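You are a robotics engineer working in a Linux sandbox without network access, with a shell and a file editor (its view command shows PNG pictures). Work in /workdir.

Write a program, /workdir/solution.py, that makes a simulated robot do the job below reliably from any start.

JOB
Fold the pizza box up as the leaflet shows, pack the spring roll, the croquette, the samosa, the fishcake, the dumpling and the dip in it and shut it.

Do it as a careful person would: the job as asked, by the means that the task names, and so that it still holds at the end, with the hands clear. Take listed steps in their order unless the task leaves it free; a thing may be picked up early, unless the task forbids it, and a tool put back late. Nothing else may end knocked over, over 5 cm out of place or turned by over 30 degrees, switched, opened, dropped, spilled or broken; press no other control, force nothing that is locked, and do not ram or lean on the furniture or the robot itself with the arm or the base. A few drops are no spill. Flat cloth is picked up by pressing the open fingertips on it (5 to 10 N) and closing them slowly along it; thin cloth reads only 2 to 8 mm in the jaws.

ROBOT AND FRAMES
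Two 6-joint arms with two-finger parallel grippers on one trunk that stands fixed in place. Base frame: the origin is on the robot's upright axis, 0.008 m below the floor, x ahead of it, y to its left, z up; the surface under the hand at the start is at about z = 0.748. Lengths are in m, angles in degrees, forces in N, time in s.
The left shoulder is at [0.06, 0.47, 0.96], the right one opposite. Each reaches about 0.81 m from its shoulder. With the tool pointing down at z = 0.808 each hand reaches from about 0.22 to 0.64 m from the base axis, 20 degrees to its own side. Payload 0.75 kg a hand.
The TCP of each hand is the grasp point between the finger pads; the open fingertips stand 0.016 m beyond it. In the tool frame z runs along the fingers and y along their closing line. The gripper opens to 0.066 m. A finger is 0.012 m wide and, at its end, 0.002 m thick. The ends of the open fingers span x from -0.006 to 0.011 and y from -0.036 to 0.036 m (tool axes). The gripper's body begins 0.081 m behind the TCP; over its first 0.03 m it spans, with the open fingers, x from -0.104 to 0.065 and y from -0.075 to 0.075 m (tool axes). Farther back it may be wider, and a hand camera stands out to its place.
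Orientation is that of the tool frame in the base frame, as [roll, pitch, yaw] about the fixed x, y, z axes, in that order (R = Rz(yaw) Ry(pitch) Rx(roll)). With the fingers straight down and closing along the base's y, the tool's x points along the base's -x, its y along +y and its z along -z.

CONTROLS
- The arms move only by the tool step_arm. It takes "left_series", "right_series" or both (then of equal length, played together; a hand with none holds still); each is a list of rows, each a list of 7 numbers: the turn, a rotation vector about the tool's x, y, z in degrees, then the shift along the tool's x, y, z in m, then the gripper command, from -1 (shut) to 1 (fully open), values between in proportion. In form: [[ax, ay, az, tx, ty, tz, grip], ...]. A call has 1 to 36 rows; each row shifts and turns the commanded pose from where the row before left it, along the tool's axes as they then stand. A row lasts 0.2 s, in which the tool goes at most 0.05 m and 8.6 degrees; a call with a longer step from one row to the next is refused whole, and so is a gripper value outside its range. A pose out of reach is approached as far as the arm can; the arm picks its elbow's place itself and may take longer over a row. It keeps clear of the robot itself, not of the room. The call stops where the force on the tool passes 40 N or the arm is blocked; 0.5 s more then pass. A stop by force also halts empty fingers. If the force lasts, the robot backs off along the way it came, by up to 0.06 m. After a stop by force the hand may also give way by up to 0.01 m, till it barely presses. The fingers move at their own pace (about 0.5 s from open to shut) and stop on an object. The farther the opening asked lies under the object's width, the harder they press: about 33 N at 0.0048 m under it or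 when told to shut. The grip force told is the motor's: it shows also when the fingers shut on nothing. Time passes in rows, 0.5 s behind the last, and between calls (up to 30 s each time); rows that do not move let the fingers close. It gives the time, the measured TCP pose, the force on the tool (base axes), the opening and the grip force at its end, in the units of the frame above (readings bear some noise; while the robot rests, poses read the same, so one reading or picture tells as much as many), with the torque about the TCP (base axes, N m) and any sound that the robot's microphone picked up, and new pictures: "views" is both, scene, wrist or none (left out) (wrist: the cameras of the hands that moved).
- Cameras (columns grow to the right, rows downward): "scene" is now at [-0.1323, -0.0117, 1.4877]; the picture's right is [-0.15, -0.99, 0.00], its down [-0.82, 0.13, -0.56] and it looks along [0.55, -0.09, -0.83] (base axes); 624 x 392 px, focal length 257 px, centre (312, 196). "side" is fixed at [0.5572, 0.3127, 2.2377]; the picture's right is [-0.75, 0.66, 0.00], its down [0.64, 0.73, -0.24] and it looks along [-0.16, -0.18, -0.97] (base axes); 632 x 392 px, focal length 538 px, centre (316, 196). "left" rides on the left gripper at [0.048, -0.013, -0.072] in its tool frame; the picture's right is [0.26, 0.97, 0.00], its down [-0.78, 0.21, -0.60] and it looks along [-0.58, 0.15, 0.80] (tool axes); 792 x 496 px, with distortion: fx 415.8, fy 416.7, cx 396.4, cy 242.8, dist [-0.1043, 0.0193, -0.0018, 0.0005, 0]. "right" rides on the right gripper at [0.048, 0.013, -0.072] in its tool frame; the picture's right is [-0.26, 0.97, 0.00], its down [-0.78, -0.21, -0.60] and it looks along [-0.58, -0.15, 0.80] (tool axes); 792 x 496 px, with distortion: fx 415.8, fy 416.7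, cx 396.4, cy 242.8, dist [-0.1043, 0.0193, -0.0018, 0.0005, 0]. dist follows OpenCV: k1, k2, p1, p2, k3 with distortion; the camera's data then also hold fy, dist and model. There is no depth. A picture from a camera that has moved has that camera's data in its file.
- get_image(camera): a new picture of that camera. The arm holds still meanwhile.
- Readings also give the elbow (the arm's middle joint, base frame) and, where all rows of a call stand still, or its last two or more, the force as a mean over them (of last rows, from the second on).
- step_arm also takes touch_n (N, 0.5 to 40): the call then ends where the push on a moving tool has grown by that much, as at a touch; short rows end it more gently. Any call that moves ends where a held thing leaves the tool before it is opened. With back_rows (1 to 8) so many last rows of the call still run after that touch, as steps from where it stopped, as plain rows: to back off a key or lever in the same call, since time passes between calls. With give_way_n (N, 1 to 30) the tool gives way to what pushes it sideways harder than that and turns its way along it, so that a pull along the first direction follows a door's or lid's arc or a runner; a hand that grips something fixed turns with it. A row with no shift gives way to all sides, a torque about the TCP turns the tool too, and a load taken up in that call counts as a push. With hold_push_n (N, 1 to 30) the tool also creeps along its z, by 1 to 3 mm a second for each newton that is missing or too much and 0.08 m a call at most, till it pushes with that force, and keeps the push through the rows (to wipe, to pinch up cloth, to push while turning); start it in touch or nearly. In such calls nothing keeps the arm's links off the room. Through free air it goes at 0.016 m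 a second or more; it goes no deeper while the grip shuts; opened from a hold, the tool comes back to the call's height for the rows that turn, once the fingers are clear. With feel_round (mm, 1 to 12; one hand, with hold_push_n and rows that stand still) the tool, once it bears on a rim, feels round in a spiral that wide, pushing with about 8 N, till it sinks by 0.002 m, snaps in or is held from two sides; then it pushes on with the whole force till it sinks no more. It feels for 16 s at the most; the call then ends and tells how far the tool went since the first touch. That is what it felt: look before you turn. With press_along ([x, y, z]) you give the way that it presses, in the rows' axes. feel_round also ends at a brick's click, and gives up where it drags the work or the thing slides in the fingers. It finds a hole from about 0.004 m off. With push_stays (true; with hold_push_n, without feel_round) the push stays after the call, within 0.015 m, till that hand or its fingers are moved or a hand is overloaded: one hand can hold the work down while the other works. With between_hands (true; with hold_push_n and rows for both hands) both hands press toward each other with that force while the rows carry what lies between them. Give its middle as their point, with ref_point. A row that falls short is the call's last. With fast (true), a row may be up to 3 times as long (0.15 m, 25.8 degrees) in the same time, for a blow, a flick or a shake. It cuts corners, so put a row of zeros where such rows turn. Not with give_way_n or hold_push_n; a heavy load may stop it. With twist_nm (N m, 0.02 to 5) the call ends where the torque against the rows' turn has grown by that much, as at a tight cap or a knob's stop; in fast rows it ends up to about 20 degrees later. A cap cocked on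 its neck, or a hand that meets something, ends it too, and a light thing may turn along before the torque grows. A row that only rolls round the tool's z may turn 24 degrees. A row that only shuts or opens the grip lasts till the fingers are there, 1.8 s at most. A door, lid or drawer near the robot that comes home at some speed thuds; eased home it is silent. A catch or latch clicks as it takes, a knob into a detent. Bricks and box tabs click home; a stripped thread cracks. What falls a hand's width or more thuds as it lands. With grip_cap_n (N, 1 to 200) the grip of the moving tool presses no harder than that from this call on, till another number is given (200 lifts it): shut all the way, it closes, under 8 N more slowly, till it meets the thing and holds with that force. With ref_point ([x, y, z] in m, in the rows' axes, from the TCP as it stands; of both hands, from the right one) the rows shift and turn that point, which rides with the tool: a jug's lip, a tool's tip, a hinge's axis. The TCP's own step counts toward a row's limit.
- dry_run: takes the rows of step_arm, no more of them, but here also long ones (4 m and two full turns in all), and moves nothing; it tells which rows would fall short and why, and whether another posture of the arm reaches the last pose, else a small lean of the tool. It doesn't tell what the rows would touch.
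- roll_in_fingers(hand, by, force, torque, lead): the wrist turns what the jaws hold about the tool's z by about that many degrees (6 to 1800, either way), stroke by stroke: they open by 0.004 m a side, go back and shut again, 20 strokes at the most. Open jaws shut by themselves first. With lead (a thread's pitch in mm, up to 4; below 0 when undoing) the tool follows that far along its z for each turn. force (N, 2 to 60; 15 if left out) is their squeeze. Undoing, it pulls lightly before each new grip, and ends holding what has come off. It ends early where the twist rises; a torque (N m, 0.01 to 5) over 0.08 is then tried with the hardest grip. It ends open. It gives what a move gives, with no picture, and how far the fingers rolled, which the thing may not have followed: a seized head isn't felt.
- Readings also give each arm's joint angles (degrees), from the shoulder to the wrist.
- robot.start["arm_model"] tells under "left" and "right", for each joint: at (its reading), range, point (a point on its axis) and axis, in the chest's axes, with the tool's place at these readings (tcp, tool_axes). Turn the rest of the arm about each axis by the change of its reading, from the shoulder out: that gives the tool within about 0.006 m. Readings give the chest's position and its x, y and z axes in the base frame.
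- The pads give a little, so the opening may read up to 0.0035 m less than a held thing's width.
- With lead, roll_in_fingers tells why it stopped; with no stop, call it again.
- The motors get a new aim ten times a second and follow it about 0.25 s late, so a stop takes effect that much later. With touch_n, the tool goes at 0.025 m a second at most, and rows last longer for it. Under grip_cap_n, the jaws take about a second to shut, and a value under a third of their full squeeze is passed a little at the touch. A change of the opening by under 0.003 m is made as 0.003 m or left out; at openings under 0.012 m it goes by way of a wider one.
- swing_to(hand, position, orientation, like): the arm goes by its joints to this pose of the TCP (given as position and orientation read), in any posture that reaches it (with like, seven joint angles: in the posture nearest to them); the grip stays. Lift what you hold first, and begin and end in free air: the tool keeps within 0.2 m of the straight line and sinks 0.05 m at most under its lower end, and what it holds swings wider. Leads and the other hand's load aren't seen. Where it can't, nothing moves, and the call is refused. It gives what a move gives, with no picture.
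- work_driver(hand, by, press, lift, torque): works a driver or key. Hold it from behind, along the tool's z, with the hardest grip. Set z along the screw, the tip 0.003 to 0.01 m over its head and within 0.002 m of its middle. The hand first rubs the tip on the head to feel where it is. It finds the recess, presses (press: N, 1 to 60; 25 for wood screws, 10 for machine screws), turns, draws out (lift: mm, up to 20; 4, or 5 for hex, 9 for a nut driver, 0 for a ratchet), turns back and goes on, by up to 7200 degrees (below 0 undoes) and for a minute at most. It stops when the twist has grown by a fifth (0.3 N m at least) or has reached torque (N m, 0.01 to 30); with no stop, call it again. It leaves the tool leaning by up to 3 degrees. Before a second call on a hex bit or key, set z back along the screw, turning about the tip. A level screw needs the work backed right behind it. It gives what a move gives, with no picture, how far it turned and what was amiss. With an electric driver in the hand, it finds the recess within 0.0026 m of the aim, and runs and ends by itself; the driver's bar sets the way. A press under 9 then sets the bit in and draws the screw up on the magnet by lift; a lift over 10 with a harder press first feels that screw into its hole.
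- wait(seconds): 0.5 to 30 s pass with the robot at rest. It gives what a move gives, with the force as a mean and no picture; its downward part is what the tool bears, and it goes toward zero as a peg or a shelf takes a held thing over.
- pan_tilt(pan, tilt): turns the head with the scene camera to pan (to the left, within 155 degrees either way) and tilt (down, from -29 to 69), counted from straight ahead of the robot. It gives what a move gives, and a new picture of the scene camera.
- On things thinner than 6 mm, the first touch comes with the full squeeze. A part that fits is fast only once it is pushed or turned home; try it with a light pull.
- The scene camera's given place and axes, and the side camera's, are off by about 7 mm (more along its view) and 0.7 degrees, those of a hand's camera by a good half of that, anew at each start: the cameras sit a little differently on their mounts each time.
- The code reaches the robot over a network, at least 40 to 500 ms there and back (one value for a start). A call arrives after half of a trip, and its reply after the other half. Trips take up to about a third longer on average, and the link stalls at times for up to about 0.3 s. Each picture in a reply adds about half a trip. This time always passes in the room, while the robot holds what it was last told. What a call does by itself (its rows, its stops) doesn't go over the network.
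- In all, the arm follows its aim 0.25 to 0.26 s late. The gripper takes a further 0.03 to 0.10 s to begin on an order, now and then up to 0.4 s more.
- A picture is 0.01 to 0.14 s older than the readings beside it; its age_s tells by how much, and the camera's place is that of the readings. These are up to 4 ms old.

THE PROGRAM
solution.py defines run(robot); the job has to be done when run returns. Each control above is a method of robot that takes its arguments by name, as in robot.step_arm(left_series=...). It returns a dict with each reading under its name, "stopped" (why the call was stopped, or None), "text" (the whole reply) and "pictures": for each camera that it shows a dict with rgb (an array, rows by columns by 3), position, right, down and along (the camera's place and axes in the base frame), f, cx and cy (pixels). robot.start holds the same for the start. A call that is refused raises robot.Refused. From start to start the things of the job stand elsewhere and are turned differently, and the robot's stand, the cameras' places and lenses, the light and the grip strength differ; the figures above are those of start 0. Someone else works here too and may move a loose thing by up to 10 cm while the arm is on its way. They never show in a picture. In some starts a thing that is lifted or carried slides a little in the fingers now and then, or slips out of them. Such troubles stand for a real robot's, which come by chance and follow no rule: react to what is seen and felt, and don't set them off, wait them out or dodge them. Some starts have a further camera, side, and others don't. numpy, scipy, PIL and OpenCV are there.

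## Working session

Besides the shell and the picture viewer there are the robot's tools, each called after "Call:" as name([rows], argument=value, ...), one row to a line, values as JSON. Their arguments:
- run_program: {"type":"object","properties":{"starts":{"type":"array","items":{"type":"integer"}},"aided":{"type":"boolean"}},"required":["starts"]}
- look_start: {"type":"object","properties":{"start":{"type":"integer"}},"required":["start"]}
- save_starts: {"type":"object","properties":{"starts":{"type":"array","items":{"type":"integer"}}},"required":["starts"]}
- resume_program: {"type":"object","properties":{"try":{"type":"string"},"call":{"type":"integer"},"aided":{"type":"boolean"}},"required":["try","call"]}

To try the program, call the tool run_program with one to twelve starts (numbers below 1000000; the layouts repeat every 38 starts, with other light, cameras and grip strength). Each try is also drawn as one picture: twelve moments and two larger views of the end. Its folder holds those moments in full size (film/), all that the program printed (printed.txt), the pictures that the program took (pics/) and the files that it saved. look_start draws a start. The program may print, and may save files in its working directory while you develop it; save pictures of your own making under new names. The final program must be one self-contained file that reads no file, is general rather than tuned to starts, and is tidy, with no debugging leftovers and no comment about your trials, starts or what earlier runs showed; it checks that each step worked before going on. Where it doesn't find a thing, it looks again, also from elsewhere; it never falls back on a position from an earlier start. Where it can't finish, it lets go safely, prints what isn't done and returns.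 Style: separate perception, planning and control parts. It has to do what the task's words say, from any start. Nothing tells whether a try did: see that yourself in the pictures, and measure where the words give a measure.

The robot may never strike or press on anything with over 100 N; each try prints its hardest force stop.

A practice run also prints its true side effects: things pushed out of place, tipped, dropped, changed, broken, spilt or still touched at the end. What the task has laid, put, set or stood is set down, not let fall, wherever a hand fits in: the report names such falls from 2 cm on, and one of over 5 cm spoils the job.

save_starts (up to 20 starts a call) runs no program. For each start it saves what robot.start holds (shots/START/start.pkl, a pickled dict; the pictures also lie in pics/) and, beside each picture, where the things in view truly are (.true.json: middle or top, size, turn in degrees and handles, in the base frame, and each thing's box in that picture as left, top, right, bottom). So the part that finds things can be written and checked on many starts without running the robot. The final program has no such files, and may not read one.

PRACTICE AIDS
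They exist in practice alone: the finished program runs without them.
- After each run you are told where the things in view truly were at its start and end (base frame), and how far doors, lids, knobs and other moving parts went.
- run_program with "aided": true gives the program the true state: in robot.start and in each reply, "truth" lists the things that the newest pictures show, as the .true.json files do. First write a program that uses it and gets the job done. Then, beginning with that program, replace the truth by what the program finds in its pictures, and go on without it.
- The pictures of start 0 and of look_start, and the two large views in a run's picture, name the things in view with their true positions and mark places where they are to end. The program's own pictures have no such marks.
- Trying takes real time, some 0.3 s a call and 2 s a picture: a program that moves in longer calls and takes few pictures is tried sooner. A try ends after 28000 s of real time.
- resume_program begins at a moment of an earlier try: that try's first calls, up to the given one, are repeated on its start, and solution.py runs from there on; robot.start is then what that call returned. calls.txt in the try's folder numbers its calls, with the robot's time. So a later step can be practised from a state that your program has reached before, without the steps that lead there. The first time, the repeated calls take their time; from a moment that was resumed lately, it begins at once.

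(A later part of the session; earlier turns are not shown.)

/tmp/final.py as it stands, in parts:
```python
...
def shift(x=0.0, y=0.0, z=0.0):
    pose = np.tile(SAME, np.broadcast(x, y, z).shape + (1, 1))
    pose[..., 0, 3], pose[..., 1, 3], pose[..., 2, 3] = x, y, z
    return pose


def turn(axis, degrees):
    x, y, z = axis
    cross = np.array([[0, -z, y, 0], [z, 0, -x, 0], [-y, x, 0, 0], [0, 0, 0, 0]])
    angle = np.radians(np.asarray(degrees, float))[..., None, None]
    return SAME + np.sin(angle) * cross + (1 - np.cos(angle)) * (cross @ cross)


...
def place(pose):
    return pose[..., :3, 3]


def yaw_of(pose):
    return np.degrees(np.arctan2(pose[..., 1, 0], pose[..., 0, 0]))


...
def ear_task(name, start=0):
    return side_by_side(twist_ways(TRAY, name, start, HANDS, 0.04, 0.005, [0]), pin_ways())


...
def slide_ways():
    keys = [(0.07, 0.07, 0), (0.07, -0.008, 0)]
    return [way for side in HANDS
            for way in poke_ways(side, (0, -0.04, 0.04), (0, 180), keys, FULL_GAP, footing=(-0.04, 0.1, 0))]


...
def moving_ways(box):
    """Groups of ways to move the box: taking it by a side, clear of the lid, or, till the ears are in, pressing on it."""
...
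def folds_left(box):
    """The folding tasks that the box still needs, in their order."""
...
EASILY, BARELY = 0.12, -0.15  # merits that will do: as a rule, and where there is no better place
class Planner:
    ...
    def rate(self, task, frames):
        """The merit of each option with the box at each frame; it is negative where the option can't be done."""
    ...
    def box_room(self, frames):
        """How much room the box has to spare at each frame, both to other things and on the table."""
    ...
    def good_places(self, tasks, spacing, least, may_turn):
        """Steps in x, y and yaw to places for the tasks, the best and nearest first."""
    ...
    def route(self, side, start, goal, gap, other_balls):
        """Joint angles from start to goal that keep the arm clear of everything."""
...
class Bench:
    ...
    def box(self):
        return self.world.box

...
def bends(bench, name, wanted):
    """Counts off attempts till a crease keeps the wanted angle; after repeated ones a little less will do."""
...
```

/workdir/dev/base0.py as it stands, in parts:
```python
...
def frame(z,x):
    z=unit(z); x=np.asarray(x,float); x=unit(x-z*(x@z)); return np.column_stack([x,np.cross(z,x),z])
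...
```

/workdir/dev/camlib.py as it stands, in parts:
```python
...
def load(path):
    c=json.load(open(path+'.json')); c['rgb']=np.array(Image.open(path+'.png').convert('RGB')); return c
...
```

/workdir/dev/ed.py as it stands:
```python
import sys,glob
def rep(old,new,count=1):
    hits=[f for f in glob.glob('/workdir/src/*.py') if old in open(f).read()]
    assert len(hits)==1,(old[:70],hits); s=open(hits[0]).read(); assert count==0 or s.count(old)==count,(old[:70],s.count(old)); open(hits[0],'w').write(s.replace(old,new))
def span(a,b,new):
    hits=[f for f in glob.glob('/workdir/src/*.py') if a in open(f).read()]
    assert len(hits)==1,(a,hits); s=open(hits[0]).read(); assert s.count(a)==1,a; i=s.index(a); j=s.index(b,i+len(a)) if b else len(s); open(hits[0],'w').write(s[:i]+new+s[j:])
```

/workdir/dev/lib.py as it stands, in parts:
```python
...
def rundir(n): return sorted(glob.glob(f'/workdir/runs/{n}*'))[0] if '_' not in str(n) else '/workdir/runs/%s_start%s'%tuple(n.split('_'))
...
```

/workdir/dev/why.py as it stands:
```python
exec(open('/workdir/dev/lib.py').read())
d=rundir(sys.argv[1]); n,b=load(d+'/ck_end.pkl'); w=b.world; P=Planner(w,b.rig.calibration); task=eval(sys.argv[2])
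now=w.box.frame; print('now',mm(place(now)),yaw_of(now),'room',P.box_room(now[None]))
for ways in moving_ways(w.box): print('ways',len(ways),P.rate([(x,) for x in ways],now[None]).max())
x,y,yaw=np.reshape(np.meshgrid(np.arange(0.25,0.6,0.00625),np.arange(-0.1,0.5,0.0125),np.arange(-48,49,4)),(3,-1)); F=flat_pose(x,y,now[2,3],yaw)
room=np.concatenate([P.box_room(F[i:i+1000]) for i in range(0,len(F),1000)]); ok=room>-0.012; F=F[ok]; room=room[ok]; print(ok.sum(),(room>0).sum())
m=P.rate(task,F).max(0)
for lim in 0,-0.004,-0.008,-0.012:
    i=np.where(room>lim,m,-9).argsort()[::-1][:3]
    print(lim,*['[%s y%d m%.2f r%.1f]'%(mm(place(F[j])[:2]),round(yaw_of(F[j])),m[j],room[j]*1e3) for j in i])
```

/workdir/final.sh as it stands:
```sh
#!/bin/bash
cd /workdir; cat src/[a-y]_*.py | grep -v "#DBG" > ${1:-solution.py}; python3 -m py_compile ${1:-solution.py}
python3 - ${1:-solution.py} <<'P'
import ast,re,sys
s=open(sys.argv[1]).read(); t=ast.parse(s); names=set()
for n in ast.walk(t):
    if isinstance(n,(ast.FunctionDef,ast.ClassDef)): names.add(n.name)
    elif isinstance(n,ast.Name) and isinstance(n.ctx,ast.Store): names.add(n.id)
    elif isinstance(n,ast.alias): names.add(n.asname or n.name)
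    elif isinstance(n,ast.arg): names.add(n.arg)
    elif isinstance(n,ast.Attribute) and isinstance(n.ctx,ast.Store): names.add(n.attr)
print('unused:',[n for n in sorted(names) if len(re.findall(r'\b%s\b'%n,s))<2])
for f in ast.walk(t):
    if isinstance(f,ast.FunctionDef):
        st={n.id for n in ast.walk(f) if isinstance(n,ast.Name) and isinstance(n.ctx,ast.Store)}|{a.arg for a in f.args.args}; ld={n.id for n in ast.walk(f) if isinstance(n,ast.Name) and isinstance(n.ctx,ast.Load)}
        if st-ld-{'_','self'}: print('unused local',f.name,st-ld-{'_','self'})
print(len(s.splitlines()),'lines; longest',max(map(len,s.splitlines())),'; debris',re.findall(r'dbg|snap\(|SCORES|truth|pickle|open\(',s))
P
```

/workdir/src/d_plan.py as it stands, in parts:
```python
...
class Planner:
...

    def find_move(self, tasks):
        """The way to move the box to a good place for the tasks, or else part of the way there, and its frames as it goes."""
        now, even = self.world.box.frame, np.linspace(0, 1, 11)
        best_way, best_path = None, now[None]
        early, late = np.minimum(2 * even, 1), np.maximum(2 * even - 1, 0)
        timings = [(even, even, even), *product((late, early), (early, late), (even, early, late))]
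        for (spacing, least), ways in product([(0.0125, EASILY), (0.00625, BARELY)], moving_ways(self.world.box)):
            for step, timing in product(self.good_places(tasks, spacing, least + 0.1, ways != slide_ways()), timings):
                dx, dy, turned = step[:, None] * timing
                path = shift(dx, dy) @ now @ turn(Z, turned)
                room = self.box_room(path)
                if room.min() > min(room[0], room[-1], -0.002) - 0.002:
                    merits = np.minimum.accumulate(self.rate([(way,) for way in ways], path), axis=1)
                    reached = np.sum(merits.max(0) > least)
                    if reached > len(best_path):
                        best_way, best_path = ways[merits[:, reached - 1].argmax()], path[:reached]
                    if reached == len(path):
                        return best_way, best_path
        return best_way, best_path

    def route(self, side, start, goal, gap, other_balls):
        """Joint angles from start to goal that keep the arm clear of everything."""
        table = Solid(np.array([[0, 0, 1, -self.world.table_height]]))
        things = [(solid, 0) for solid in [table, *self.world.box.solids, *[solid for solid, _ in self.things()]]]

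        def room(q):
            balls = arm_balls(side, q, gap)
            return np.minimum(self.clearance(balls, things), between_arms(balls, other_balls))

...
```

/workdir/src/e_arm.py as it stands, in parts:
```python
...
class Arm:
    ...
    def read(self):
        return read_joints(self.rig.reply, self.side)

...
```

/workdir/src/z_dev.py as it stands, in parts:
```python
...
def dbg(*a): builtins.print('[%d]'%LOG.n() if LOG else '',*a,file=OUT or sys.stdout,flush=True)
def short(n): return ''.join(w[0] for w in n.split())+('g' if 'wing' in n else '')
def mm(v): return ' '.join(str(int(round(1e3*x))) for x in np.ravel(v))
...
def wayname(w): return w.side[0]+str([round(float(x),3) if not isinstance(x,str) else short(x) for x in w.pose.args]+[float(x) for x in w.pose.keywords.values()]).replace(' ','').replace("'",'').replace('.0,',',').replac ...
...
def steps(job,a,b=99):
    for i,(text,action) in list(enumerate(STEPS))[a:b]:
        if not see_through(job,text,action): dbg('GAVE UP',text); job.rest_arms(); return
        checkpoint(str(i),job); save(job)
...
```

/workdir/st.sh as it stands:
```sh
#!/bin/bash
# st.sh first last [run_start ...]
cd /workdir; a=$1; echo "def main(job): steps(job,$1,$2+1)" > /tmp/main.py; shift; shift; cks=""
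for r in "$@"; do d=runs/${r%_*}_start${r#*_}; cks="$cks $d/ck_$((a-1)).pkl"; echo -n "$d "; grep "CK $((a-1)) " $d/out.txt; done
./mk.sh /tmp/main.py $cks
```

View /tmp/m.png

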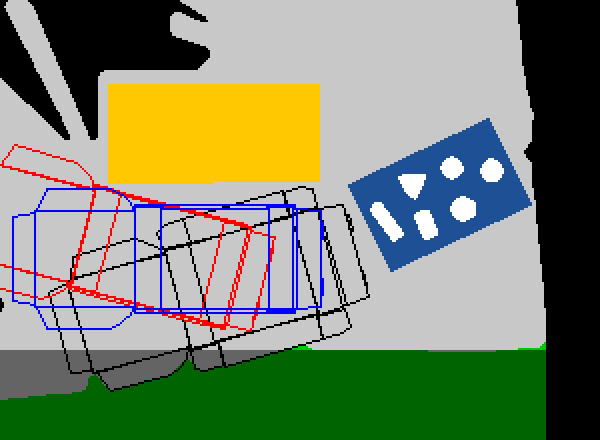

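```bash
cd /workdir; export OMP_NUM_THREADS=1; python3 dev/why.py 103_419 "ear_task('near front ear')"; python3 dev/why2.py 103_419 "[(x,) for n in SIDES for x in carry_ways(n)]" 0.366,0.472,-15 | head -40; python3 dev/why2.py 103_419 "ear_task('near front ear')" 0.363,0.362,0  0.366,0.472,-15| awk '!/^   r/ || n++<6'; cat > /tmp/a.py <<'E'
exec(open('dev/lib.py').read())
d=rundir('103_419'); n,b=load(d+'/ck_end.pkl'); w=b.world; P=b.planner
print({short(k):round(v) for k,v in b.box.angles.items() if v})
now=b.box.frame; even=np.linspace(0,1,11); early, late = np.minimum(2 * even, 1), np.maximum(2 * even - 1, 0)
step=np.array([-0.003,-0.11,14.9])
for t in [(even,even,even),(even,early,late),(even,late,early),(even,even,early)]:
    dx,dy,tu=step[:,None]*t; path=shift(dx,dy)@now@turn(Z,tu); print((P.box_room(path)*1e3).round()); print(P.rate([(x,) for x in moving_ways(b.box)[0]],path).max(0).round(2))
E
python3 /tmp/a.py
```

```text
now 365 472 737 -14.869311098304326 room [0.005]
ways 72 0.95
ways 12 1.0
957 357
0 [344 350 y4 m0.06 r21.5] [331 312 y4 m0.06 r21.5] [356 337 y0 m0.06 r5.6]
-0.004 [356 287 y4 m0.06 r-3.7] [344 350 y4 m0.06 r21.5] [331 312 y4 m0.06 r21.5]
-0.008 [325 275 y8 m0.06 r-0.1] [331 312 y4 m0.06 r21.5] [344 350 y4 m0.06 r21.5]
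-0.012 [356 300 y-4 m0.11 r-11.9] [356 287 y-4 m0.06 r-11.9] [325 275 y8 m0.06 r-0.1]
0.366,0.472,-15 room 4.7 merit 0.95
   l['ns', 0, 0, 1] j5@1=1.3
   l['ns', 0, 0, -1] j5@1=1.2
   l['ns', 0, -30, 1] j3@1=3.3
   l['ns', 0, -30, -1] j6@1=1.4
   l['ns', 0, 30, 1] j6@1=1.3 body0@1.21=0.34 body1@0.17=-0.29
   l['ns', 0, 30, -1] j3@1=1.7 body0@1.26=0.20 body1@0.23=-0.29
   l['ns', -0.05, 0, 1] j5@1=1.5
   l['ns', -0.05, 0, -1] j5@1=1.5
   l['ns', -0.05, -30, 1] j3@1=4.1
   l['ns', -0.05, -30, -1] j6@1=1.4
   l['ns', -0.05, 30, 1] j6@1=1.5 body1@0.21=-0.24
   l['ns', -0.05, 30, -1] j3@1=1.7 body1@0.19=-0.24
   l['ns', 0.05, 0, 1] j5@1=1.1 body0@1.4=0.28 body1@0.21=-0.38
   l['ns', 0.05, 0, -1] j5@1=1.1 body0@1.15=0.28 body1@0.19=-0.38
   l['ns', 0.05, -30, 1] j3@1=2.6
   l['ns', 0.05, -30, -1] j6@1=1.5
   l['ns', 0.05, 30, 1] j6@1=1.2 body0@1.4=-0.23 body1@1.17=-0.06
   l['ns', 0.05, 30, -1] j3@1=2.0 body0@1.26=-0.26 body1@1.23=-0.06
   l['fs', 0, 0, 1] j5@1=3.8 leaf@1.21=-0.00
   l['fs', 0, 0, -1] j5@1=3.8 leaf@1.19=-0.00
   l['fs', 0, -30, 1] j2@1=3.6
   l['fs', 0, -30, -1] j2@1=3.6
   l['fs', 0, 30, 1] j2@1=3.1 leaf@1.21=-0.97
   l['fs', 0, 30, -1] j2@1=3.1 leaf@1.19=-0.97
   l['fs', -0.05, 0, 1] j5@1=3.7
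   l['fs', -0.05, 0, -1] j5@1=3.7
   l['fs', -0.05, -30, 1] j2@1=3.5
   l['fs', -0.05, -30, -1] j2@1=3.6
   l['fs', -0.05, 30, 1] j2@1=3.4 leaf@1.21=-0.35
   l['fs', -0.05, 30, -1] j2@1=3.3 leaf@1.19=-0.35
   l['fs', 0.05, 0, 1] j2@1=3.8 leaf@1.21=-0.62
   l['fs', 0.05, 0, -1] j2@1=3.7 leaf@1.19=-0.62
   l['fs', 0.05, -30, 1] j2@1=3.6 leaf@1.21=-0.07
   l['fs', 0.05, -30, -1] j2@1=3.6 leaf@1.19=-0.07
   l['fs', 0.05, 30, 1] j2@1=2.8 leaf@1.21=-1.59
   l['fs', 0.05, 30, -1] j2@1=2.7 leaf@1.19=-1.59
0.363,0.362,0 room -0.7 merit 0.06
   l['nfe', np.float64(-0.005), np.float64(-90.0), 1] j6@3=0.4
   r[0, 0] j2@2=-0.2 board@2.19=0.08 foot 8.49
   r[0, 90] j2@2=-0.2 foot 8.49
   r[0, 180] j2@2=-0.1 board@2.21=0.08 foot 8.49
   r[0, 270] j2@2=-0.1 board@2.26=-1.07 spr@1.26=0.02 foot 8.49
   l['nfe', np.float64(-0.005), np.float64(-90.0), -1] j5@7=2.3
   r[-0.07, 270] j2@2=0.7 board@1.26=0.27 foot 5.01
   l[-0.07, 0] j5@2=3.3 foot 8.17
   l[-0.07, 90] j5@2=3.3 foot 8.17
   l[-0.07, 180] j5@2=3.3 body0@2.26=-0.12 foot 8.17
   l[-0.07, 270] j6@2=2.1 foot 8.17
   l[0, 0] j2@2=3.7 foot 11.60
   l[0, 90] j2@2=3.7 foot 11.60
   l[0, 180] j2@2=3.8 foot 11.60
   l[0, 270] j6@2=3.1 foot 11.60
   l[0.07, 0] j2@2=3.1 leaf@1.26=0.11 foot 8.26
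   l[0.07, 90] j2@2=3.1 foot 8.26
   l[0.07, 180] j2@2=3.1 foot 8.26
   l[0.07, 270] j2@2=3.1 foot 8.26
   l[-0.07, 0] j5@2=1.7 foot 5.89
   l[-0.07, 90] j5@2=1.7 foot 5.89
   l[-0.07, 180] j5@2=1.7 body0@2.26=0.33 foot 5.89
   l[-0.07, 270] j5@2=1.7 foot 5.89
   l[0, 0] j5@2=2.4 foot 7.24
   l[0, 90] j5@2=2.4 foot 7.24
   l[0, 180] j5@2=2.4 foot 7.24
   l[0, 270] j5@2=2.4 foot 7.24
   l[0.07, 0] j5@2=3.3 foot 8.05
   l[0.07, 90] j5@2=3.2 foot 8.05
   l[0.07, 180] j6@0=2.0 foot 8.05
   l[0.07, 270] j5@2=3.2 foot 8.05
0.366,0.472,-15 room 4.7 merit -1.00
   l['nfe', np.float64(-0.005), np.float64(-90.0), 1] j6@4=-0.5 body0@1.3=-0.42 body1@4.26=-0.01
   l['nfe', np.float64(-0.005), np.float64(-90.0), -1] j5@1=1.6 body0@1.14=-0.42 body1@1.23=0.40
   l[-0.07, 0] j2@2=2.9 foot 6.00
   l[-0.07, 90] j2@2=2.8 foot 6.00
   l[-0.07, 180] j2@2=2.9 foot 6.00
   l[-0.07, 270] j6@2=1.8 foot 6.00
   l[0, 0] j2@2=2.3 foot 8.79
   l[0, 90] j2@2=2.3 foot 8.79
   l[0, 180] j2@2=2.4 foot 8.79
   l[0, 270] j2@2=2.4 foot 8.79
   l[0.07, 0] j2@2=1.6 foot 5.44
   l[0.07, 90] j2@2=1.6 foot 5.44
   l[0.07, 180] j2@2=1.7 foot 5.44
   l[0.07, 270] j2@2=1.7 foot 5.44
   l[-0.07, 0] j2@2=3.0 foot 4.07
   l[-0.07, 90] j2@2=3.0 foot 4.07
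   l[-0.07, 180] j2@2=3.1 foot 4.07
   l[-0.07, 270] j6@0=2.6 foot 4.07
   l[0, 0] j2@2=2.5 foot 7.57
   l[0, 90] j2@2=2.5 foot 7.57
   l[0, 180] j2@2=2.5 foot 7.57
   l[0, 270] j2@2=2.5 foot 7.57
   l[0.07, 0] j2@2=1.7 foot 5.80
   l[0.07, 90] j2@2=1.7 foot 5.80
   l[0.07, 180] j2@2=1.8 foot 5.80
   l[0.07, 270] j2@2=1.8 foot 5.80
{'ns': 83, 'fs': 84}
[  5.  -2.  -8. -17.  -8.  -4.  -2.  -6.  -6.  -5.  -0.]
[0.95 0.95 0.95 0.89 0.85 0.78 0.67 0.59 0.58 0.58 0.58]
[  5.  -1. -14. -14. -14. -14. -14. -14. -14. -10.  -0.]
[0.95 0.95 0.95 0.9  0.85 0.85 0.85 0.68 0.57 0.57 0.58]
[  5. -16. -31. -43. -38. -41. -38. -30. -27. -15.  -0.]
[0.95 0.95 0.95 0.84 0.72 0.49 0.59 0.58 0.6  0.59 0.58]
[  5.  -8. -27. -19. -12. -29. -27. -22. -15.  -1.  -0.]
[0.95 0.95 0.95 0.7  0.51 0.61 0.62 0.61 0.6  0.59 0.58]
```

```bash
cd /workdir; export OMP_NUM_THREADS=1; cat dev/mc.py; cat > /tmp/a.py <<'E'
exec(open('dev/lib.py').read())
d=rundir('103_419'); n,b=load(d+'/ck_end.pkl'); w=b.world; P=b.planner
now=b.box.frame; even=np.linspace(0,1,11)
tasks=[ear_task('near front ear'),*folds_left(b.box)]
st=P.good_places(tasks,0.00625,BARELY+0.1,True)
waves=np.sin(np.pi*np.outer([1,2,3],even))
def frames(step,bends):
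    dx,dy,tu=step[:,None]*even+(bends.reshape(3,3)*[[0.01],[0.01],[2]])@waves
    return shift(dx,dy)@now@turn(Z,tu)
for step in st[:30]:
    t=time.time(); r=least_squares(lambda v:np.r_[np.minimum(P.box_room(frames(step,v))-0.002,0)*1000,v*0.3],np.zeros(9),max_nfev=15)
    print(step,(P.box_room(frames(step,r.x))*1e3).round(),r.x.round(1),'%.2f'%(time.time()-t))
E
python3 /tmp/a.py
```

```text
exec(open('/workdir/dev/lib.py').read())
from multiprocessing import Pool
DR=pickle.load(open('/workdir/dev/drift.pkl','rb'))
def one(arg):
    d,seed=arg; h=(None,0.729,0.750,0.738)[seed%4]; rng=np.random.default_rng(seed+1000*int(d.split('start')[1])); n,b=load(d+'/ck_0.pkl'); w=b.world; P=Planner(w,b.rig.calibration); t0=time.time(); s=int(d.split('start')[1])
    if h:
        T=shift(z=h-w.table_height); w.box=w.box.placed(T@w.box.frame); w.board=T@w.board; w.leaflet=T@w.leaflet; w.foods={k:T@v for k,v in w.foods.items()}
    out=['%s L%d #%d: '%(d.split('/')[-1].replace('start',''),s%38,seed)]
    def drift(k):
        v=DR.get(k)
        if v:
            x,y,a=v[rng.integers(len(v))]; F=w.box.frame@flat_pose(x,y,0,a); w.update_box(w.box.placed(F))
    def move(tasks):
        way,path=P.find_move(tasks)
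        if way is None: out.append('<none>'); return False
        w.update_box(w.box.placed(path[-1]@flat_pose(*rng.normal(0,0.003,2),0,rng.normal(0,0.8)))); out.append(' %s%s,%d] '%('SLIDE[' if way in slide_ways() else '[',mm(place(path[-1])[:2]/10).replace(' ',','),round(yaw_of(path[-1])))); return True
    def ready(t,n):
        least=EASILY
        for i in range(6):
            o=P.choose(t,None,least)
            if o: m=P.rate(t,w.box.frame[None]).max(); out.append(n+(str(int(m*10)) if m<0.2 else '')); return o
            if not move([t,*folds_left(w.box)]) and least==BARELY: break
            least=BARELY
        raise Setback(n)
    try:
        for name in P.sides_in_order():
            c=name[0]; o=ready(ear_lift_task(name),c); ear=o[0].pose.args[0]; drift((short(ear),'pry')); w.box=w.box.folded({ear:21})
            for a in [2]*rng.choice([0,0,1,1,2,3])+[13]: ready(ear_root_task(ear),'r'); drift((c+'sroot','pry')); w.box=w.box.folded({name:a})
            for a in [[30,60],[30,60],[20,35,60],[18,25,45,60]][rng.integers(4)]: ready(pry_task(name),'p'); drift((c+'s','pry')); w.box=w.box.folded({name:a})
            for a in [[83],[83],[83],[65,83]][rng.integers(4)]: ready(side_fold_task(name),'o'); drift(('ns','fold')); w.box=w.box.folded({name:a,ear:0})
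        for e in EARS: ready(ear_task(e),'e'); drift((short(e),'fold')); w.box=w.box.folded({e:90})
        ready(front_task(),'R'); w.box=w.box.folded(dict.fromkeys(FRONT+SIDES,90)); drift(('nsroot','pry'))
        ready(back_wall_task(),'L'); w.box=w.box.folded({'back wall':35,'lid':5})
        for n in WINGS: ready(wing_task(n,35,5),'w'); w.box=w.box.folded({n:90})
        ready(flap_task(35,5),'f'); w.box=w.box.folded({'back wall':30,'lid':10,'lid flap':75})
        move([closing_task(30,10,75)]+[reach_task(f.slot) for f in reversed(FOODS.values())]); out.append('{')
        for name in FOODS:
            for k in range(3):
                st=FoodPlanner(P,name).next_stage(); w.foods[name]=st.goal; out.append(st.side[0])
                if FoodPlanner(P,name).is_home(): break
                out.append('>')
        out.append('}'); ready(closing_task(30,10,75),'C')
    except Setback as e: out.append(' FAIL %s'%e); dump('/tmp/mc_%d_%d.pkl'%(s,seed),(w,b.rig.calibration))
    return ''.join(out)+' %ds'%(time.time()-t0)
if __name__=='__main__':
    ds={int(d.split('start')[1].split('/')[0]):os.path.dirname(d) for d in sorted(glob.glob('/workdir/runs/*/ck_0.pkl')) if d.split('/')[3]>'085'}
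    U={}
    for s,d in ds.items():
        F=load(d+'/ck_0.pkl')[1].box.frame; k=next((k for k in U if k[0]==s%38 and np.hypot(k[1]-F[0,3],k[2]-F[1,3])<0.02),(s%38,F[0,3],F[1,3])); U[k]=s
    S=[int(a) for a in sys.argv[2:]] or [s for s in U.values() if s not in (81,91,96,129,271,395)]
    a,b=map(int,sys.argv[1].split(':'))
    for r in Pool(2).imap(one,[(ds[s],k) for k in range(a,b) for s in sorted(S,key=lambda s:s%38)]): print(r,flush=True)
[-0.003 -0.11  14.869] [ 5. -1. -1. -5. -4. -2.  1. -1. -3. -2. -0.] [-0.2  0.3  0.3 -0.2 -0.3  0.1 -0.1 -0.3 -0. ] 0.40
[-0.009 -0.11  14.869] [ 5. -0. -4. -4. -5. -2.  0. -0. -1. -0.  6.] [-0.1  0.3  0.2 -0.5 -0.5 -0.4 -0.1 -0.  -0. ] 0.32
[-0.003 -0.122 14.869] [ 5.  1.  1. -5. -4. -0. -0. -3. -2. -2. -0.] [-0.3  0.4  0.   0.1 -0.4 -0.   0.3 -0.4 -0.3] 0.38
[-0.003 -0.147 14.869] [ 5. -0. -1. -5. -3. -1. -2.  1.  1.  1. -0.] [-0.9  0.7  0.3  0.1 -0.  -0.3  0.5 -0.3 -0. ] 0.43
[-0.015 -0.11  14.869] [ 5. -0. -4. -4. -5. -1.  0. -0. -2. -0.  7.] [ 0.2  0.1  0.2 -0.6 -0.4 -0.5 -0.2 -0.1 -0. ] 0.39
[-0.034 -0.097 18.869] [ 5. -0. -5. -5. -0.  3.  1. -2. -1.  0. -1.] [ 1.1 -0.2  0.6 -2.2  0.2 -0.8 -0.5  0.5 -0.1] 0.35
[-0.022 -0.11  18.869] [ 5.  1. -5. -5. -0. -2.  1. -1.  1.  7. 11.] [ 1.1 -0.1 -0.9 -1.3  0.1 -0.8 -0.2  0.1 -1.2] 0.45
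[-0.009 -0.122 14.869] [ 5.  1. -2. -5. -5.  2.  1. -2. -2.  1.  6.] [-0.3  0.5  0.2 -0.2 -0.5 -0.1  0.2 -0.1 -0.2] 0.50
[-0.015 -0.122 14.869] [ 5. -1. -2. -5. -2.  0.  2. -1.  1.  4. 11.] [-0.7  1.1  0.4 -0.3 -0.6 -0.2 -0.4  0.7 -0.3] 0.48
[-0.028 -0.11  18.869] [ 5. -1. -2. -5. -2.  1. -1.  2.  2.  1. 10.] [-0.1  0.9  0.1 -1.5  0.3 -0.1 -1.6  1.  -1.1] 0.53
[-0.034 -0.11  18.869] [ 5.  2. -5. -5.  1.  2. -2.  1.  8. 13. 11.] [ 0.7 -0.1  0.1 -2.1  0.4 -1.  -0.5  0.4 -0.5] 0.37
[-0.028 -0.097 18.869] [ 5.  2. -4. -5.  1.  3. -0. -2.  0.  0. -2.] [ 0.8 -0.2 -0.  -2.2  0.1 -1.1 -0.4  0.6 -0.7] 0.42
[-0.003 -0.135 14.869] [ 5.  1. -2. -5. -5. -2. -2. -2. -0. -0. -0.] [-0.8  0.5  0.2 -0.1 -0.2 -0.1  0.4 -0.5 -0.1] 0.38
[-0.003 -0.172 14.869] [ 5.  2. -5. -7. -2. -1. -2.  2.  3.  2. -0.] [-1.1 -0.1 -0.3  0.7  0.5 -1.   0.7 -1.3 -0.5] 0.45
[-0.015 -0.122 18.869] [ 5.  0. -2. -5. -4.  1. -0. -1.  2. 12. 21.] [ 0.5  0.1  0.4 -0.8  0.  -0.3 -0.4  0.  -0.2] 0.46
[-0.022 -0.122 18.869] [ 5.  1. -4. -4. -2.  0.  0. -2.  2. 13. 21.] [ 0.5 -0.1  0.4 -0.9 -0.3 -0.4 -0.4  0.2 -0.2] 0.38
[-0.009 -0.135 14.869] [ 5.  0. -2. -5. -4.  2.  0. -2. -0.  2.  6.] [-0.   0.6  0.1  0.3 -0.4 -0.3  0.5 -0.1 -0.2] 0.41
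[-0.028 -0.122 18.869] [ 5. -1. -2. -5. -5. -2. -2. -3.  3. 16. 21.] [ 0.5 -0.4  1.4 -0.6 -0.2 -0.6 -1.2 -0.2  0.9] 0.38
[-0.015 -0.135 14.869] [ 5.  0. -3. -6. -2. -0. -1. -2.  1.  5. 11.] [-0.3  0.2  0.2  0.  -0.3 -0.2  0.2 -0.3 -0.2] 0.30
[-0.034 -0.122 18.869] [ 5.  1. -1. -4. -1. -1. -2.  0.  6. 15. 21.] [ 1.7  0.2 -0.5 -0.9  0.7 -0.2 -0.4 -0.1 -1.4] 0.46
[-0.003 -0.16  14.869] [ 5. -0. -1. -4. -2. -1. -1.  2.  2.  0. -0.] [-0.9  0.7  0.3  0.2  0.2 -0.1  0.7 -0.5 -0.2] 0.36
[-0.009 -0.135 18.869] [ 5. -0. -4. -4. -1.  1. -1. -1.  2. 10. 20.] [ 0.4  0.4  0.2 -0.1 -0.4 -0.8  0.1  0.3 -0. ] 0.45
[-0.015 -0.135 18.869] [ 5.  1. -5. -5. -1.  0. -2. -3.  2. 12. 21.] [ 0.2 -0.   0.3 -0.5 -0.2 -0.5 -0.2  0.1 -0.2] 0.34
[-0.022 -0.135 18.869] [ 5. -1. -2. -5. -3. -1.  0.  0.  6. 17. 21.] [ 0.1  0.5  0.6 -0.2 -0.  -0.6 -0.9  0.4  0. ] 0.48
[-0.009 -0.147 14.869] [ 5.  0. -1. -4. -2. -0. -1.  1.  1.  2.  6.] [-0.7  0.5  0.3  0.1 -0.1 -0.1  0.4 -0.4 -0.2] 0.33
[-0.028 -0.135 18.869] [ 5. -0. -2. -5. -3. -1. -1. -1.  5. 19. 21.] [ 0.6  0.1  0.5 -0.1 -0.2 -0.3 -0.8  0.1 -0.3] 0.39
[-0.015 -0.147 14.869] [ 5.  1. -4. -5. -2.  1. -3.  1.  0.  4. 11.] [-0.8  0.1  0.5 -0.3 -0.2 -0.   0.4 -0.2 -0.3] 0.34
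[-0.04  -0.122 22.869] [ 5.  0. -5. -5.  2.  0.  7. 21. 21. 13.  5.] [ 0.1  0.8  0.  -3.7  2.4 -1.7 -1.1  0.2  0.1] 0.36
[-0.034 -0.135 18.869] [ 5.  1. -2. -5. -2. -0. -2.  0. 11. 21. 21.] [ 0.6  0.1  0.4 -0.7  0.2 -0.2 -0.8 -0.1 -0.2] 0.31
[-0.009 -0.147 18.869] [ 5. -0. -4. -5. -2.  2. -3. -3.  2. 10. 20.] [-0.1  0.1  0.5  0.3 -0.3 -0.6 -0.1 -0.   0.1] 0.43
```

```bash
cd /workdir; export OMP_NUM_THREADS=1; cat > /tmp/e.py <<'E'
exec(open('dev/ed.py').read())
span('    def find_move(self, tasks):','    def route(self, side','''    def box_paths(self, steps, may_turn):
        """The box's frames on ways by one of the steps that keep it off other things: plain ways first, then winding ones."""
        def frames(dx, dy, turned):
            return shift(dx, dy) @ self.world.box.frame @ turn(Z, turned)

        def winding(bends, step):
            waves = np.sin(np.pi * np.outer((1, 2, 3), even))
            return frames(*step[:, None] * even + np.diag([0.01, 0.01, 2 * may_turn]) @ bends.reshape(3, 3) @ waves)

        def strain(bends, step):
            return np.r_[np.minimum(self.box_room(winding(bends, step)) - 0.002, 0) / 0.0003, bends]

        even = np.linspace(0, 1, 11)
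        early, late = np.minimum(2 * even, 1), np.maximum(2 * even - 1, 0)
        for step, timing in product(steps, [(even, even, even), *product((late, early), (early, late), (even, early, late))]):
            path = frames(*step[:, None] * timing)
            room = self.box_room(path)
            if room.min() > min(room[0], room[-1], -0.002) - 0.002:
                yield path
        for step in steps[:10]:
            path = winding(least_squares(strain, np.zeros(9), args=[step], max_nfev=15).x, step)
            if self.box_room(path).min() > -0.007:
                dbg('winding path') #DBG
                yield path

    def find_move(self, tasks):
        """The way to move the box to a good place for the tasks, or else part of the way there, and its frames as it goes."""
        best_way, best_path = None, self.world.box.frame[None]
        for (spacing, least), ways in product([(0.0125, EASILY), (0.00625, BARELY)], moving_ways(self.world.box)):
            may_turn = ways != slide_ways()
            for path in self.box_paths(self.good_places(tasks, spacing, least + 0.1, may_turn), may_turn):
                merits = np.minimum.accumulate(self.rate([(way,) for way in ways], path), axis=1)
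                reached = np.sum(merits.max(0) > least)
                if reached > len(best_path):
                    best_way, best_path = ways[merits[:, reached - 1].argmax()], path[:reached]
                if reached == len(path):
                    return best_way, best_path
        return best_way, best_path

''')
E
python3 /tmp/e.py; cat > /tmp/a.py <<'E'
exec(open('dev/lib.py').read())
d=rundir('103_419'); n,b=load(d+'/ck_end.pkl'); w=b.world; P=b.planner
tasks=[ear_task('near front ear'),*folds_left(b.box)]
t=time.time(); way,path=P.find_move(tasks); print(wayname(way),mm(place(path[-1])),yaw_of(path[-1]),time.time()-t)
E
python3 /tmp/a.py; timeout 500 python3 dev/mc.py 0:6 419 | cut -c1-330
```

```text
 winding path
l[fs,-0.05,0,1] 362 362 737 9.400564535464924e-16 15.054332494735718
 winding path
 winding path
 winding path
 winding path
103_419 L1 #0:  SLIDE[29,29,15] fr SLIDE[28,27,9] rrpppo [37,37,12] n0 [33,27,28] r1 [37,46,-12] p0p1 [37,47,-16] p1o [36,36,0] e0eee [35,30,0] R [39,24,8] Lwwf [35,19,0] {lllr>lr>lr}C 67s
 winding path
 winding path
 winding path
 winding path
 winding path
 winding path
 winding path
 winding path
 winding path
 winding path
103_419 L1 #1:  SLIDE[29,29,15] frrrrpppo [37,45,-12] n1 [34,49,-24] rrrr [36,49,-24] p1 [36,49,-24] p0o [36,36,0] e0ee [35,32,8] e [35,30,0] R [39,24,8] Lwwf [34,19,-12] {lllr>lr>lr}C 89s
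 winding path
 winding path
 winding path
 winding path
 winding path
 winding path
 winding path
 winding path
 winding path
 winding path
 winding path
 winding path
 winding path
 winding path
 winding path
 winding path
 winding path
 winding path
 winding path
 winding path
 winding path
 winding path
 winding path
 winding path
 winding path
 winding path
 winding path
 winding path
 winding path
 winding path
103_419 L1 #2:  SLIDE[29,29,15] frppoo [37,30,8] n1r [37,30,8] r0 [37,30,8] p0 SLIDE[37,30,8] p-1 [37,30,8] p-1o [34,30,0] e1e [38,30,8] ee [35,30,0] R [39,22,8] Lwwf [34,19,-8] {lllr>lr>lr}C 88s
 winding path
 winding path
 winding path
 winding path
 winding path
 winding path
 winding path
 winding path
 winding path
 winding path
103_419 L1 #3:  SLIDE[29,29,15] frppppoo [37,37,8] n1 SLIDE[38,37,6] r0 SLIDE[38,37,7] p0 [37,37,8] p-1 SLIDE[38,36,8] p0oo [36,36,0] e0e [38,30,8] ee [35,30,0] R [39,24,8] Lwwf [35,19,0] {lllr>lr>lr}C1 114s
103_419 L1 #4:  SLIDE[29,29,15] frrrppo [37,37,12] n0 [33,27,28] r [33,27,28] r1rr [37,47,-20] p1 [37,47,-16] p1 [37,47,-16] p1o [36,36,0] e0e [38,30,8] ee [35,30,0] R [39,24,8] Lwwf [35,19,0] {lllr>lr>lr}C 81s
 winding path
 winding path
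 winding path
 winding path
 winding path
 winding path
 winding path
 winding path
 winding path
 winding path
 winding path
103_419 L1 #5:  SLIDE[29,29,15] frrppoo [37,44,-12] n0 [34,49,-24] r1 [36,49,-24] p0 [36,49,-24] po [35,36,0] e0e [37,30,8] ee [35,30,0] R [39,24,8] Lwwf [34,19,-12] {lllr>lr>lr}C 83s
```

```bash
cd /workdir; sed -i 's/st=FoodPlanner(P,name).next_stage()/st=stage_toward(P,name)/' dev/mc.py dev/sim.py; ./final.sh /tmp/final.py; ./st.sh 0 14; rm -rf old/src_104; cp -r src old/src_104; df -h . | tail -1
```

```text
unused: []
2642 lines; longest 133 ; debris []
/dev/vda        252G  9.5G   72G  12% /
```

Call:
run_program(starts=[439,440,441,442,443,444,445,446,447,448,449,450])

```text
start 439: the program ran to its end; ended at 2003 s after 1044 calls; force stops 1, the hardest at 40 N; side effects: none; picture: runs/104_start439/film.png
truly, at the start (base frame, m): pizza box middle [0.372, 0.108, 0.746], turned -10.0 degrees; spring roll middle [0.627, -0.19, 0.767], turned 120.0 degrees; pizza box inside top [0.372, 0.109, 0.748], turned -10.0 degrees; croquette middle [0.548, -0.184, 0.768], turned 111.0 degrees; samosa middle [0.574, -0.267, 0.765], turned 126.0 degrees; fishcake middle [0.475, -0.215, 0.764], turned 116.0 degrees; dumpling middle [0.499, -0.298, 0.768], turned 108.0 degrees; dip middle [0.419, -0.293, 0.77], turned 131.0 degrees; pizza box front wall middle [0.348, -0.022, 0.746], turned to -0.0 degrees (shut 90.0, open 0.0); chopping board middle [0.522, -0.242, 0.75], turned 116.0 degrees; pizza box wall top middle [0.343, -0.051, 0.746], turned to -0.0 degrees (shut 90.0, open 0.0); pizza box inner wall middle [0.338, -0.079, 0.746], turned to 0.0 degrees (shut 90.0, open 0.0); pizza box left front ear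 middle [0.223, 0.0, 0.746], turned to -0.0 degrees (shut 90.0, open 0.0); pizza box left side middle [0.247, 0.131, 0.746], turned to 0.0 degrees (shut 90.0, open 0.0); pizza box right front ear middle [0.473, -0.046, 0.746], turned to -0.0 degrees (shut 90.0, open 0.0); pizza box right side middle [0.497, 0.085, 0.746], turned to 0.0 degrees (shut 90.0, open 0.0)
truly, at the end (base frame, m): pizza box middle [0.351, 0.077, 0.746], turned -1.0 degrees; spring roll middle [0.296, 0.109, 0.76], turned -88.0 degrees; dumpling middle [0.389, 0.024, 0.761], turned 106.0 degrees; dip middle [0.315, 0.029, 0.763], turned 129.0 degrees; pizza box left back ear middle [0.28, 0.182, 0.772], turned to 89.5 degrees (shut 90.0, open 0.0); pizza box back wall middle [0.354, 0.185, 0.772], turned to 87.7 degrees (shut 90.0, open 0.0); pizza box right back ear middle [0.427, 0.179, 0.772], turned to 89.5 degrees (shut 90.0, open 0.0); chopping board middle [0.522, -0.242, 0.75], turned 116.0 degrees; pizza box lid middle [0.351, 0.084, 0.798], turned to 91.7 degrees (shut 90.0, open 0.0); pizza box left lid wing middle [0.255, 0.083, 0.778], turned to 92.7 degrees (shut 90.0, open 0.0)
truly, parts that move: pizza box front wall turns from 90 (shut) to 0 (open) degrees: -0 at the start, -2.8 to 91.4 on the way, 89.4 at the end; pizza box wall top turns from 90 (shut) to 0 (open) degrees: -0 at the start, -0.1 to 98 on the way, 89 at the end; pizza box inner wall turns from 90 (shut) to 0 (open) degrees: 0 at the start, 0 to 104 on the way, 90.2 at the end; pizza box left front ear turns from 90 (shut) to 0 (open) degrees: -0 at the start, -2.3 to 158.1 on the way, 89.6 at the end; pizza box left side turns from 90 (shut) to 0 (open) degrees: 0 at the start, 0 to 136.4 on the way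, 89.5 at the end; pizza box right front ear turns from 90 (shut) to 0 (open) degrees: -0 at the start, -8.7 to 159.2 on the way, 89.6 at the end; pizza box right side turns from 90 (shut) to 0 (open) degrees: 0 at the start, -0.1 to 140.1 on the way, 89.2 at the end; pizza box back wall turns from 90 (shut) to 0 (open) degrees: -0 at the start, -0.7 to 90.6 on the way, 87.7 at the end
Trying to fold the sides up: the left arm was stopped in row 6 (left hand): the force on the tool passed its limit at 40 N (the readings are from after the stop); the commanded pose is now the measured one
Trying to fold the sides up: a pose is out of the left arm's reach

start 440: the program ran to its end; ended at 2276 s after 1210 calls; force stops 0; side effects: none; picture: runs/104_start440/film.png
truly, at the start (base frame, m): pizza box middle [0.48, 0.208, 0.739], turned -8.0 degrees; spring roll middle [0.429, -0.108, 0.76], turned -137.0 degrees; pizza box inside top [0.481, 0.209, 0.741], turned -8.0 degrees; croquette middle [0.44, -0.186, 0.761], turned -146.0 degrees; samosa middle [0.516, -0.144, 0.758], turned -131.0 degrees; fishcake middle [0.487, -0.252, 0.757], turned -141.0 degrees; dumpling middle [0.562, -0.21, 0.761], turned -149.0 degrees; dip middle [0.575, -0.29, 0.763], turned -126.0 degrees; chopping board middle [0.503, -0.2, 0.743], turned -141.0 degrees; pizza box inner wall middle [0.455, 0.02, 0.739], turned to 0.0 degrees (shut 90.0, open 0.0); pizza box left front ear middle [0.337, 0.093, 0.739], turned to -0.0 degrees (shut 90.0, open 0.0); pizza box wall top middle [0.459, 0.048, 0.739], turned to -0.0 degrees (shut 90.0, open 0.0); pizza box front wall middle [0.463, 0.077, 0.739], turned to -0.0 degrees (shut 90.0, open 0.0); pizza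 box left side middle [0.354, 0.225, 0.739], turned to 0.0 degrees (shut 90.0, open 0.0); pizza box right front ear middle [0.589, 0.059, 0.739], turned to -0.0 degrees (shut 90.0, open 0.0); pizza box left back ear middle [0.372, 0.355, 0.739], turned to 0.0 degrees (shut 90.0, open 0.0)
truly, at the end (base frame, m): pizza box middle [0.376, 0.109, 0.739], turned -8.0 degrees; spring roll middle [0.334, 0.15, 0.753], turned 89.0 degrees; pizza box inside top [0.376, 0.111, 0.741], turned -8.0 degrees; croquette middle [0.431, 0.122, 0.754], turned -97.0 degrees; samosa middle [0.395, 0.175, 0.751], turned -68.0 degrees; fishcake middle [0.375, 0.109, 0.75], turned -118.0 degrees; dumpling middle [0.407, 0.058, 0.754], turned -157.0 degrees; dip middle [0.331, 0.06, 0.756], turned -133.0 degrees; pizza box left back ear middle [0.317, 0.222, 0.765], turned to 89.5 degrees (shut 90.0, open 0.0); pizza box back wall middle [0.39, 0.216, 0.765], turned to 88.4 degrees (shut 90.0, open 0.0); pizza box right back ear middle [0.462, 0.202, 0.765], turned to 90.4 degrees (shut 90.0, open 0.0); pizza box left lid wing middle [0.281, 0.126, 0.767], turned to 93.1 degrees (shut 90.0, open 0.0); pizza box lid middle [0.377, 0.116, 0.787], turned to 93.5 degrees (shut 90.0, open 0.0); pizza box left side middle [0.275, 0.123, 0.765], turned to 89.8 degrees (shut 90.0, open 0.0); chopping board middle [0.503, -0.2, 0.743], turned -141.0 degrees
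truly, parts that move: pizza box inner wall turns from 90 (shut) to 0 (open) degrees: 0 at the start, -0.3 to 106.4 on the way, 89.1 at the end; pizza box left front ear turns from 90 (shut) to 0 (open) degrees: -0 at the start, -5.3 to 157 on the way, 89.6 at the end; pizza box wall top turns from 90 (shut) to 0 (open) degrees: -0 at the start, -0.4 to 98.4 on the way, 90.1 at the end; pizza box front wall turns from 90 (shut) to 0 (open) degrees: -0 at the start, -2.1 to 91.2 on the way, 89.4 at the end; pizza box left side turns from 90 (shut) to 0 (open) degrees: 0 at the start, -0.1 to 137.9 on the way, 89.8 at the end; pizza box right front ear turns from 90 (shut) to 0 (open) degrees: -0 at the start, -12.2 to 155.3 on the way, 89.6 at the end; pizza box left back ear turns from 90 (shut) to 0 (open) degrees: 0 at the start, -5.3 to 159.4 on the way, 89.5 at the end; pizza box back wall turns from 90 (shut) to 0 (open) degrees: -0 at the start, -0.7 to 90.6 on the way, 88.4 at the end
Trying to fold the sides up: a pose is out of the left arm's reach
Trying to fold the sides up: a pose is out of the left arm's reach
Trying to fold the sides up: a pose is out of the left arm's reach
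Trying to fold the sides up: a pose is out of the left arm's reach

start 441: the program ran to its end; ended at 1752 s after 928 calls; force stops 0; side effects: none; picture: runs/104_start441/film.png
truly, at the start (base frame, m): pizza box middle [0.434, 0.171, 0.747], turned -9.0 degrees; spring roll middle [0.429, -0.179, 0.768], turned -102.0 degrees; pizza box inside top [0.435, 0.173, 0.749], turned -9.0 degrees; croquette middle [0.484, -0.236, 0.768], turned -111.0 degrees; samosa middle [0.521, -0.157, 0.766], turned -96.0 degrees; fishcake middle [0.559, -0.262, 0.765], turned -106.0 degrees; dumpling middle [0.597, -0.184, 0.769], turned -114.0 degrees; dip middle [0.653, -0.242, 0.771], turned -91.0 degrees; chopping board middle [0.543, -0.211, 0.751], turned -106.0 degrees; pizza box inner wall middle [0.404, -0.016, 0.747], turned to 0.0 degrees (shut 90.0, open 0.0); pizza box wall top middle [0.409, 0.012, 0.747], turned to -0.0 degrees (shut 90.0, open 0.0); pizza box left front ear middle [0.288, 0.061, 0.747], turned to -0.0 degrees (shut 90.0, open 0.0); pizza box front wall middle [0.413, 0.04, 0.747], turned to -0.0 degrees (shut 90.0, open 0.0); pizza box left side middle [0.309, 0.191, 0.747], turned to 0.0 degrees (shut 90.0, open 0.0); pizza box right front ear middle [0.538, 0.02, 0.747], turned to -0.0 degrees (shut 90.0, open 0.0); pizza box left back ear middle [0.33, 0.321, 0.747], turned to 0.0 degrees (shut 90.0, open 0.0)
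truly, at the end (base frame, m): pizza box middle [0.39, 0.05, 0.747], turned -7.0 degrees; spring roll middle [0.338, 0.089, 0.761], turned -92.0 degrees; samosa middle [0.412, 0.105, 0.759], turned -63.0 degrees; fishcake middle [0.391, 0.046, 0.758], turned -113.0 degrees; dumpling middle [0.418, -0.005, 0.762], turned -61.0 degrees; dip middle [0.35, 0.01, 0.764], turned -39.0 degrees; pizza box left back ear middle [0.33, 0.161, 0.773], turned to 89.5 degrees (shut 90.0, open 0.0); pizza box back wall middle [0.403, 0.156, 0.773], turned to 88.8 degrees (shut 90.0, open 0.0); pizza box right back ear middle [0.476, 0.143, 0.773], turned to 89.6 degrees (shut 90.0, open 0.0)
truly, parts that move: pizza box inner wall turns from 90 (shut) to 0 (open) degrees: 0 at the start, 0 to 108.5 on the way, 89.8 at the end; pizza box wall top turns from 90 (shut) to 0 (open) degrees: -0 at the start, -0.1 to 98.4 on the way, 89.4 at the end; pizza box left front ear turns from 90 (shut) to 0 (open) degrees: -0 at the start, -5.7 to 157.4 on the way, 89.6 at the end; pizza box front wall turns from 90 (shut) to 0 (open) degrees: -0 at the start, -3.2 to 91.3 on the way, 89.4 at the end; pizza box left side turns from 90 (shut) to 0 (open) degrees: 0 at the start, -0.1 to 138.2 on the way, 89.3 at the end; pizza box right front ear turns from 90 (shut) to 0 (open) degrees: -0 at the start, -11.6 to 153.6 on the way, 89.6 at the end; pizza box left back ear turns from 90 (shut) to 0 (open) degrees: 0 at the start, -5.7 to 156.6 on the way, 89.5 at the end; pizza box back wall turns from 90 (shut) to 0 (open) degrees: -0 at the start, -0.7 to 90.6 on the way, 88.8 at the end

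start 442: the program ran to its end; ended at 1922 s after 973 calls; force stops 0; side effects: none; picture: runs/104_start442/film.png
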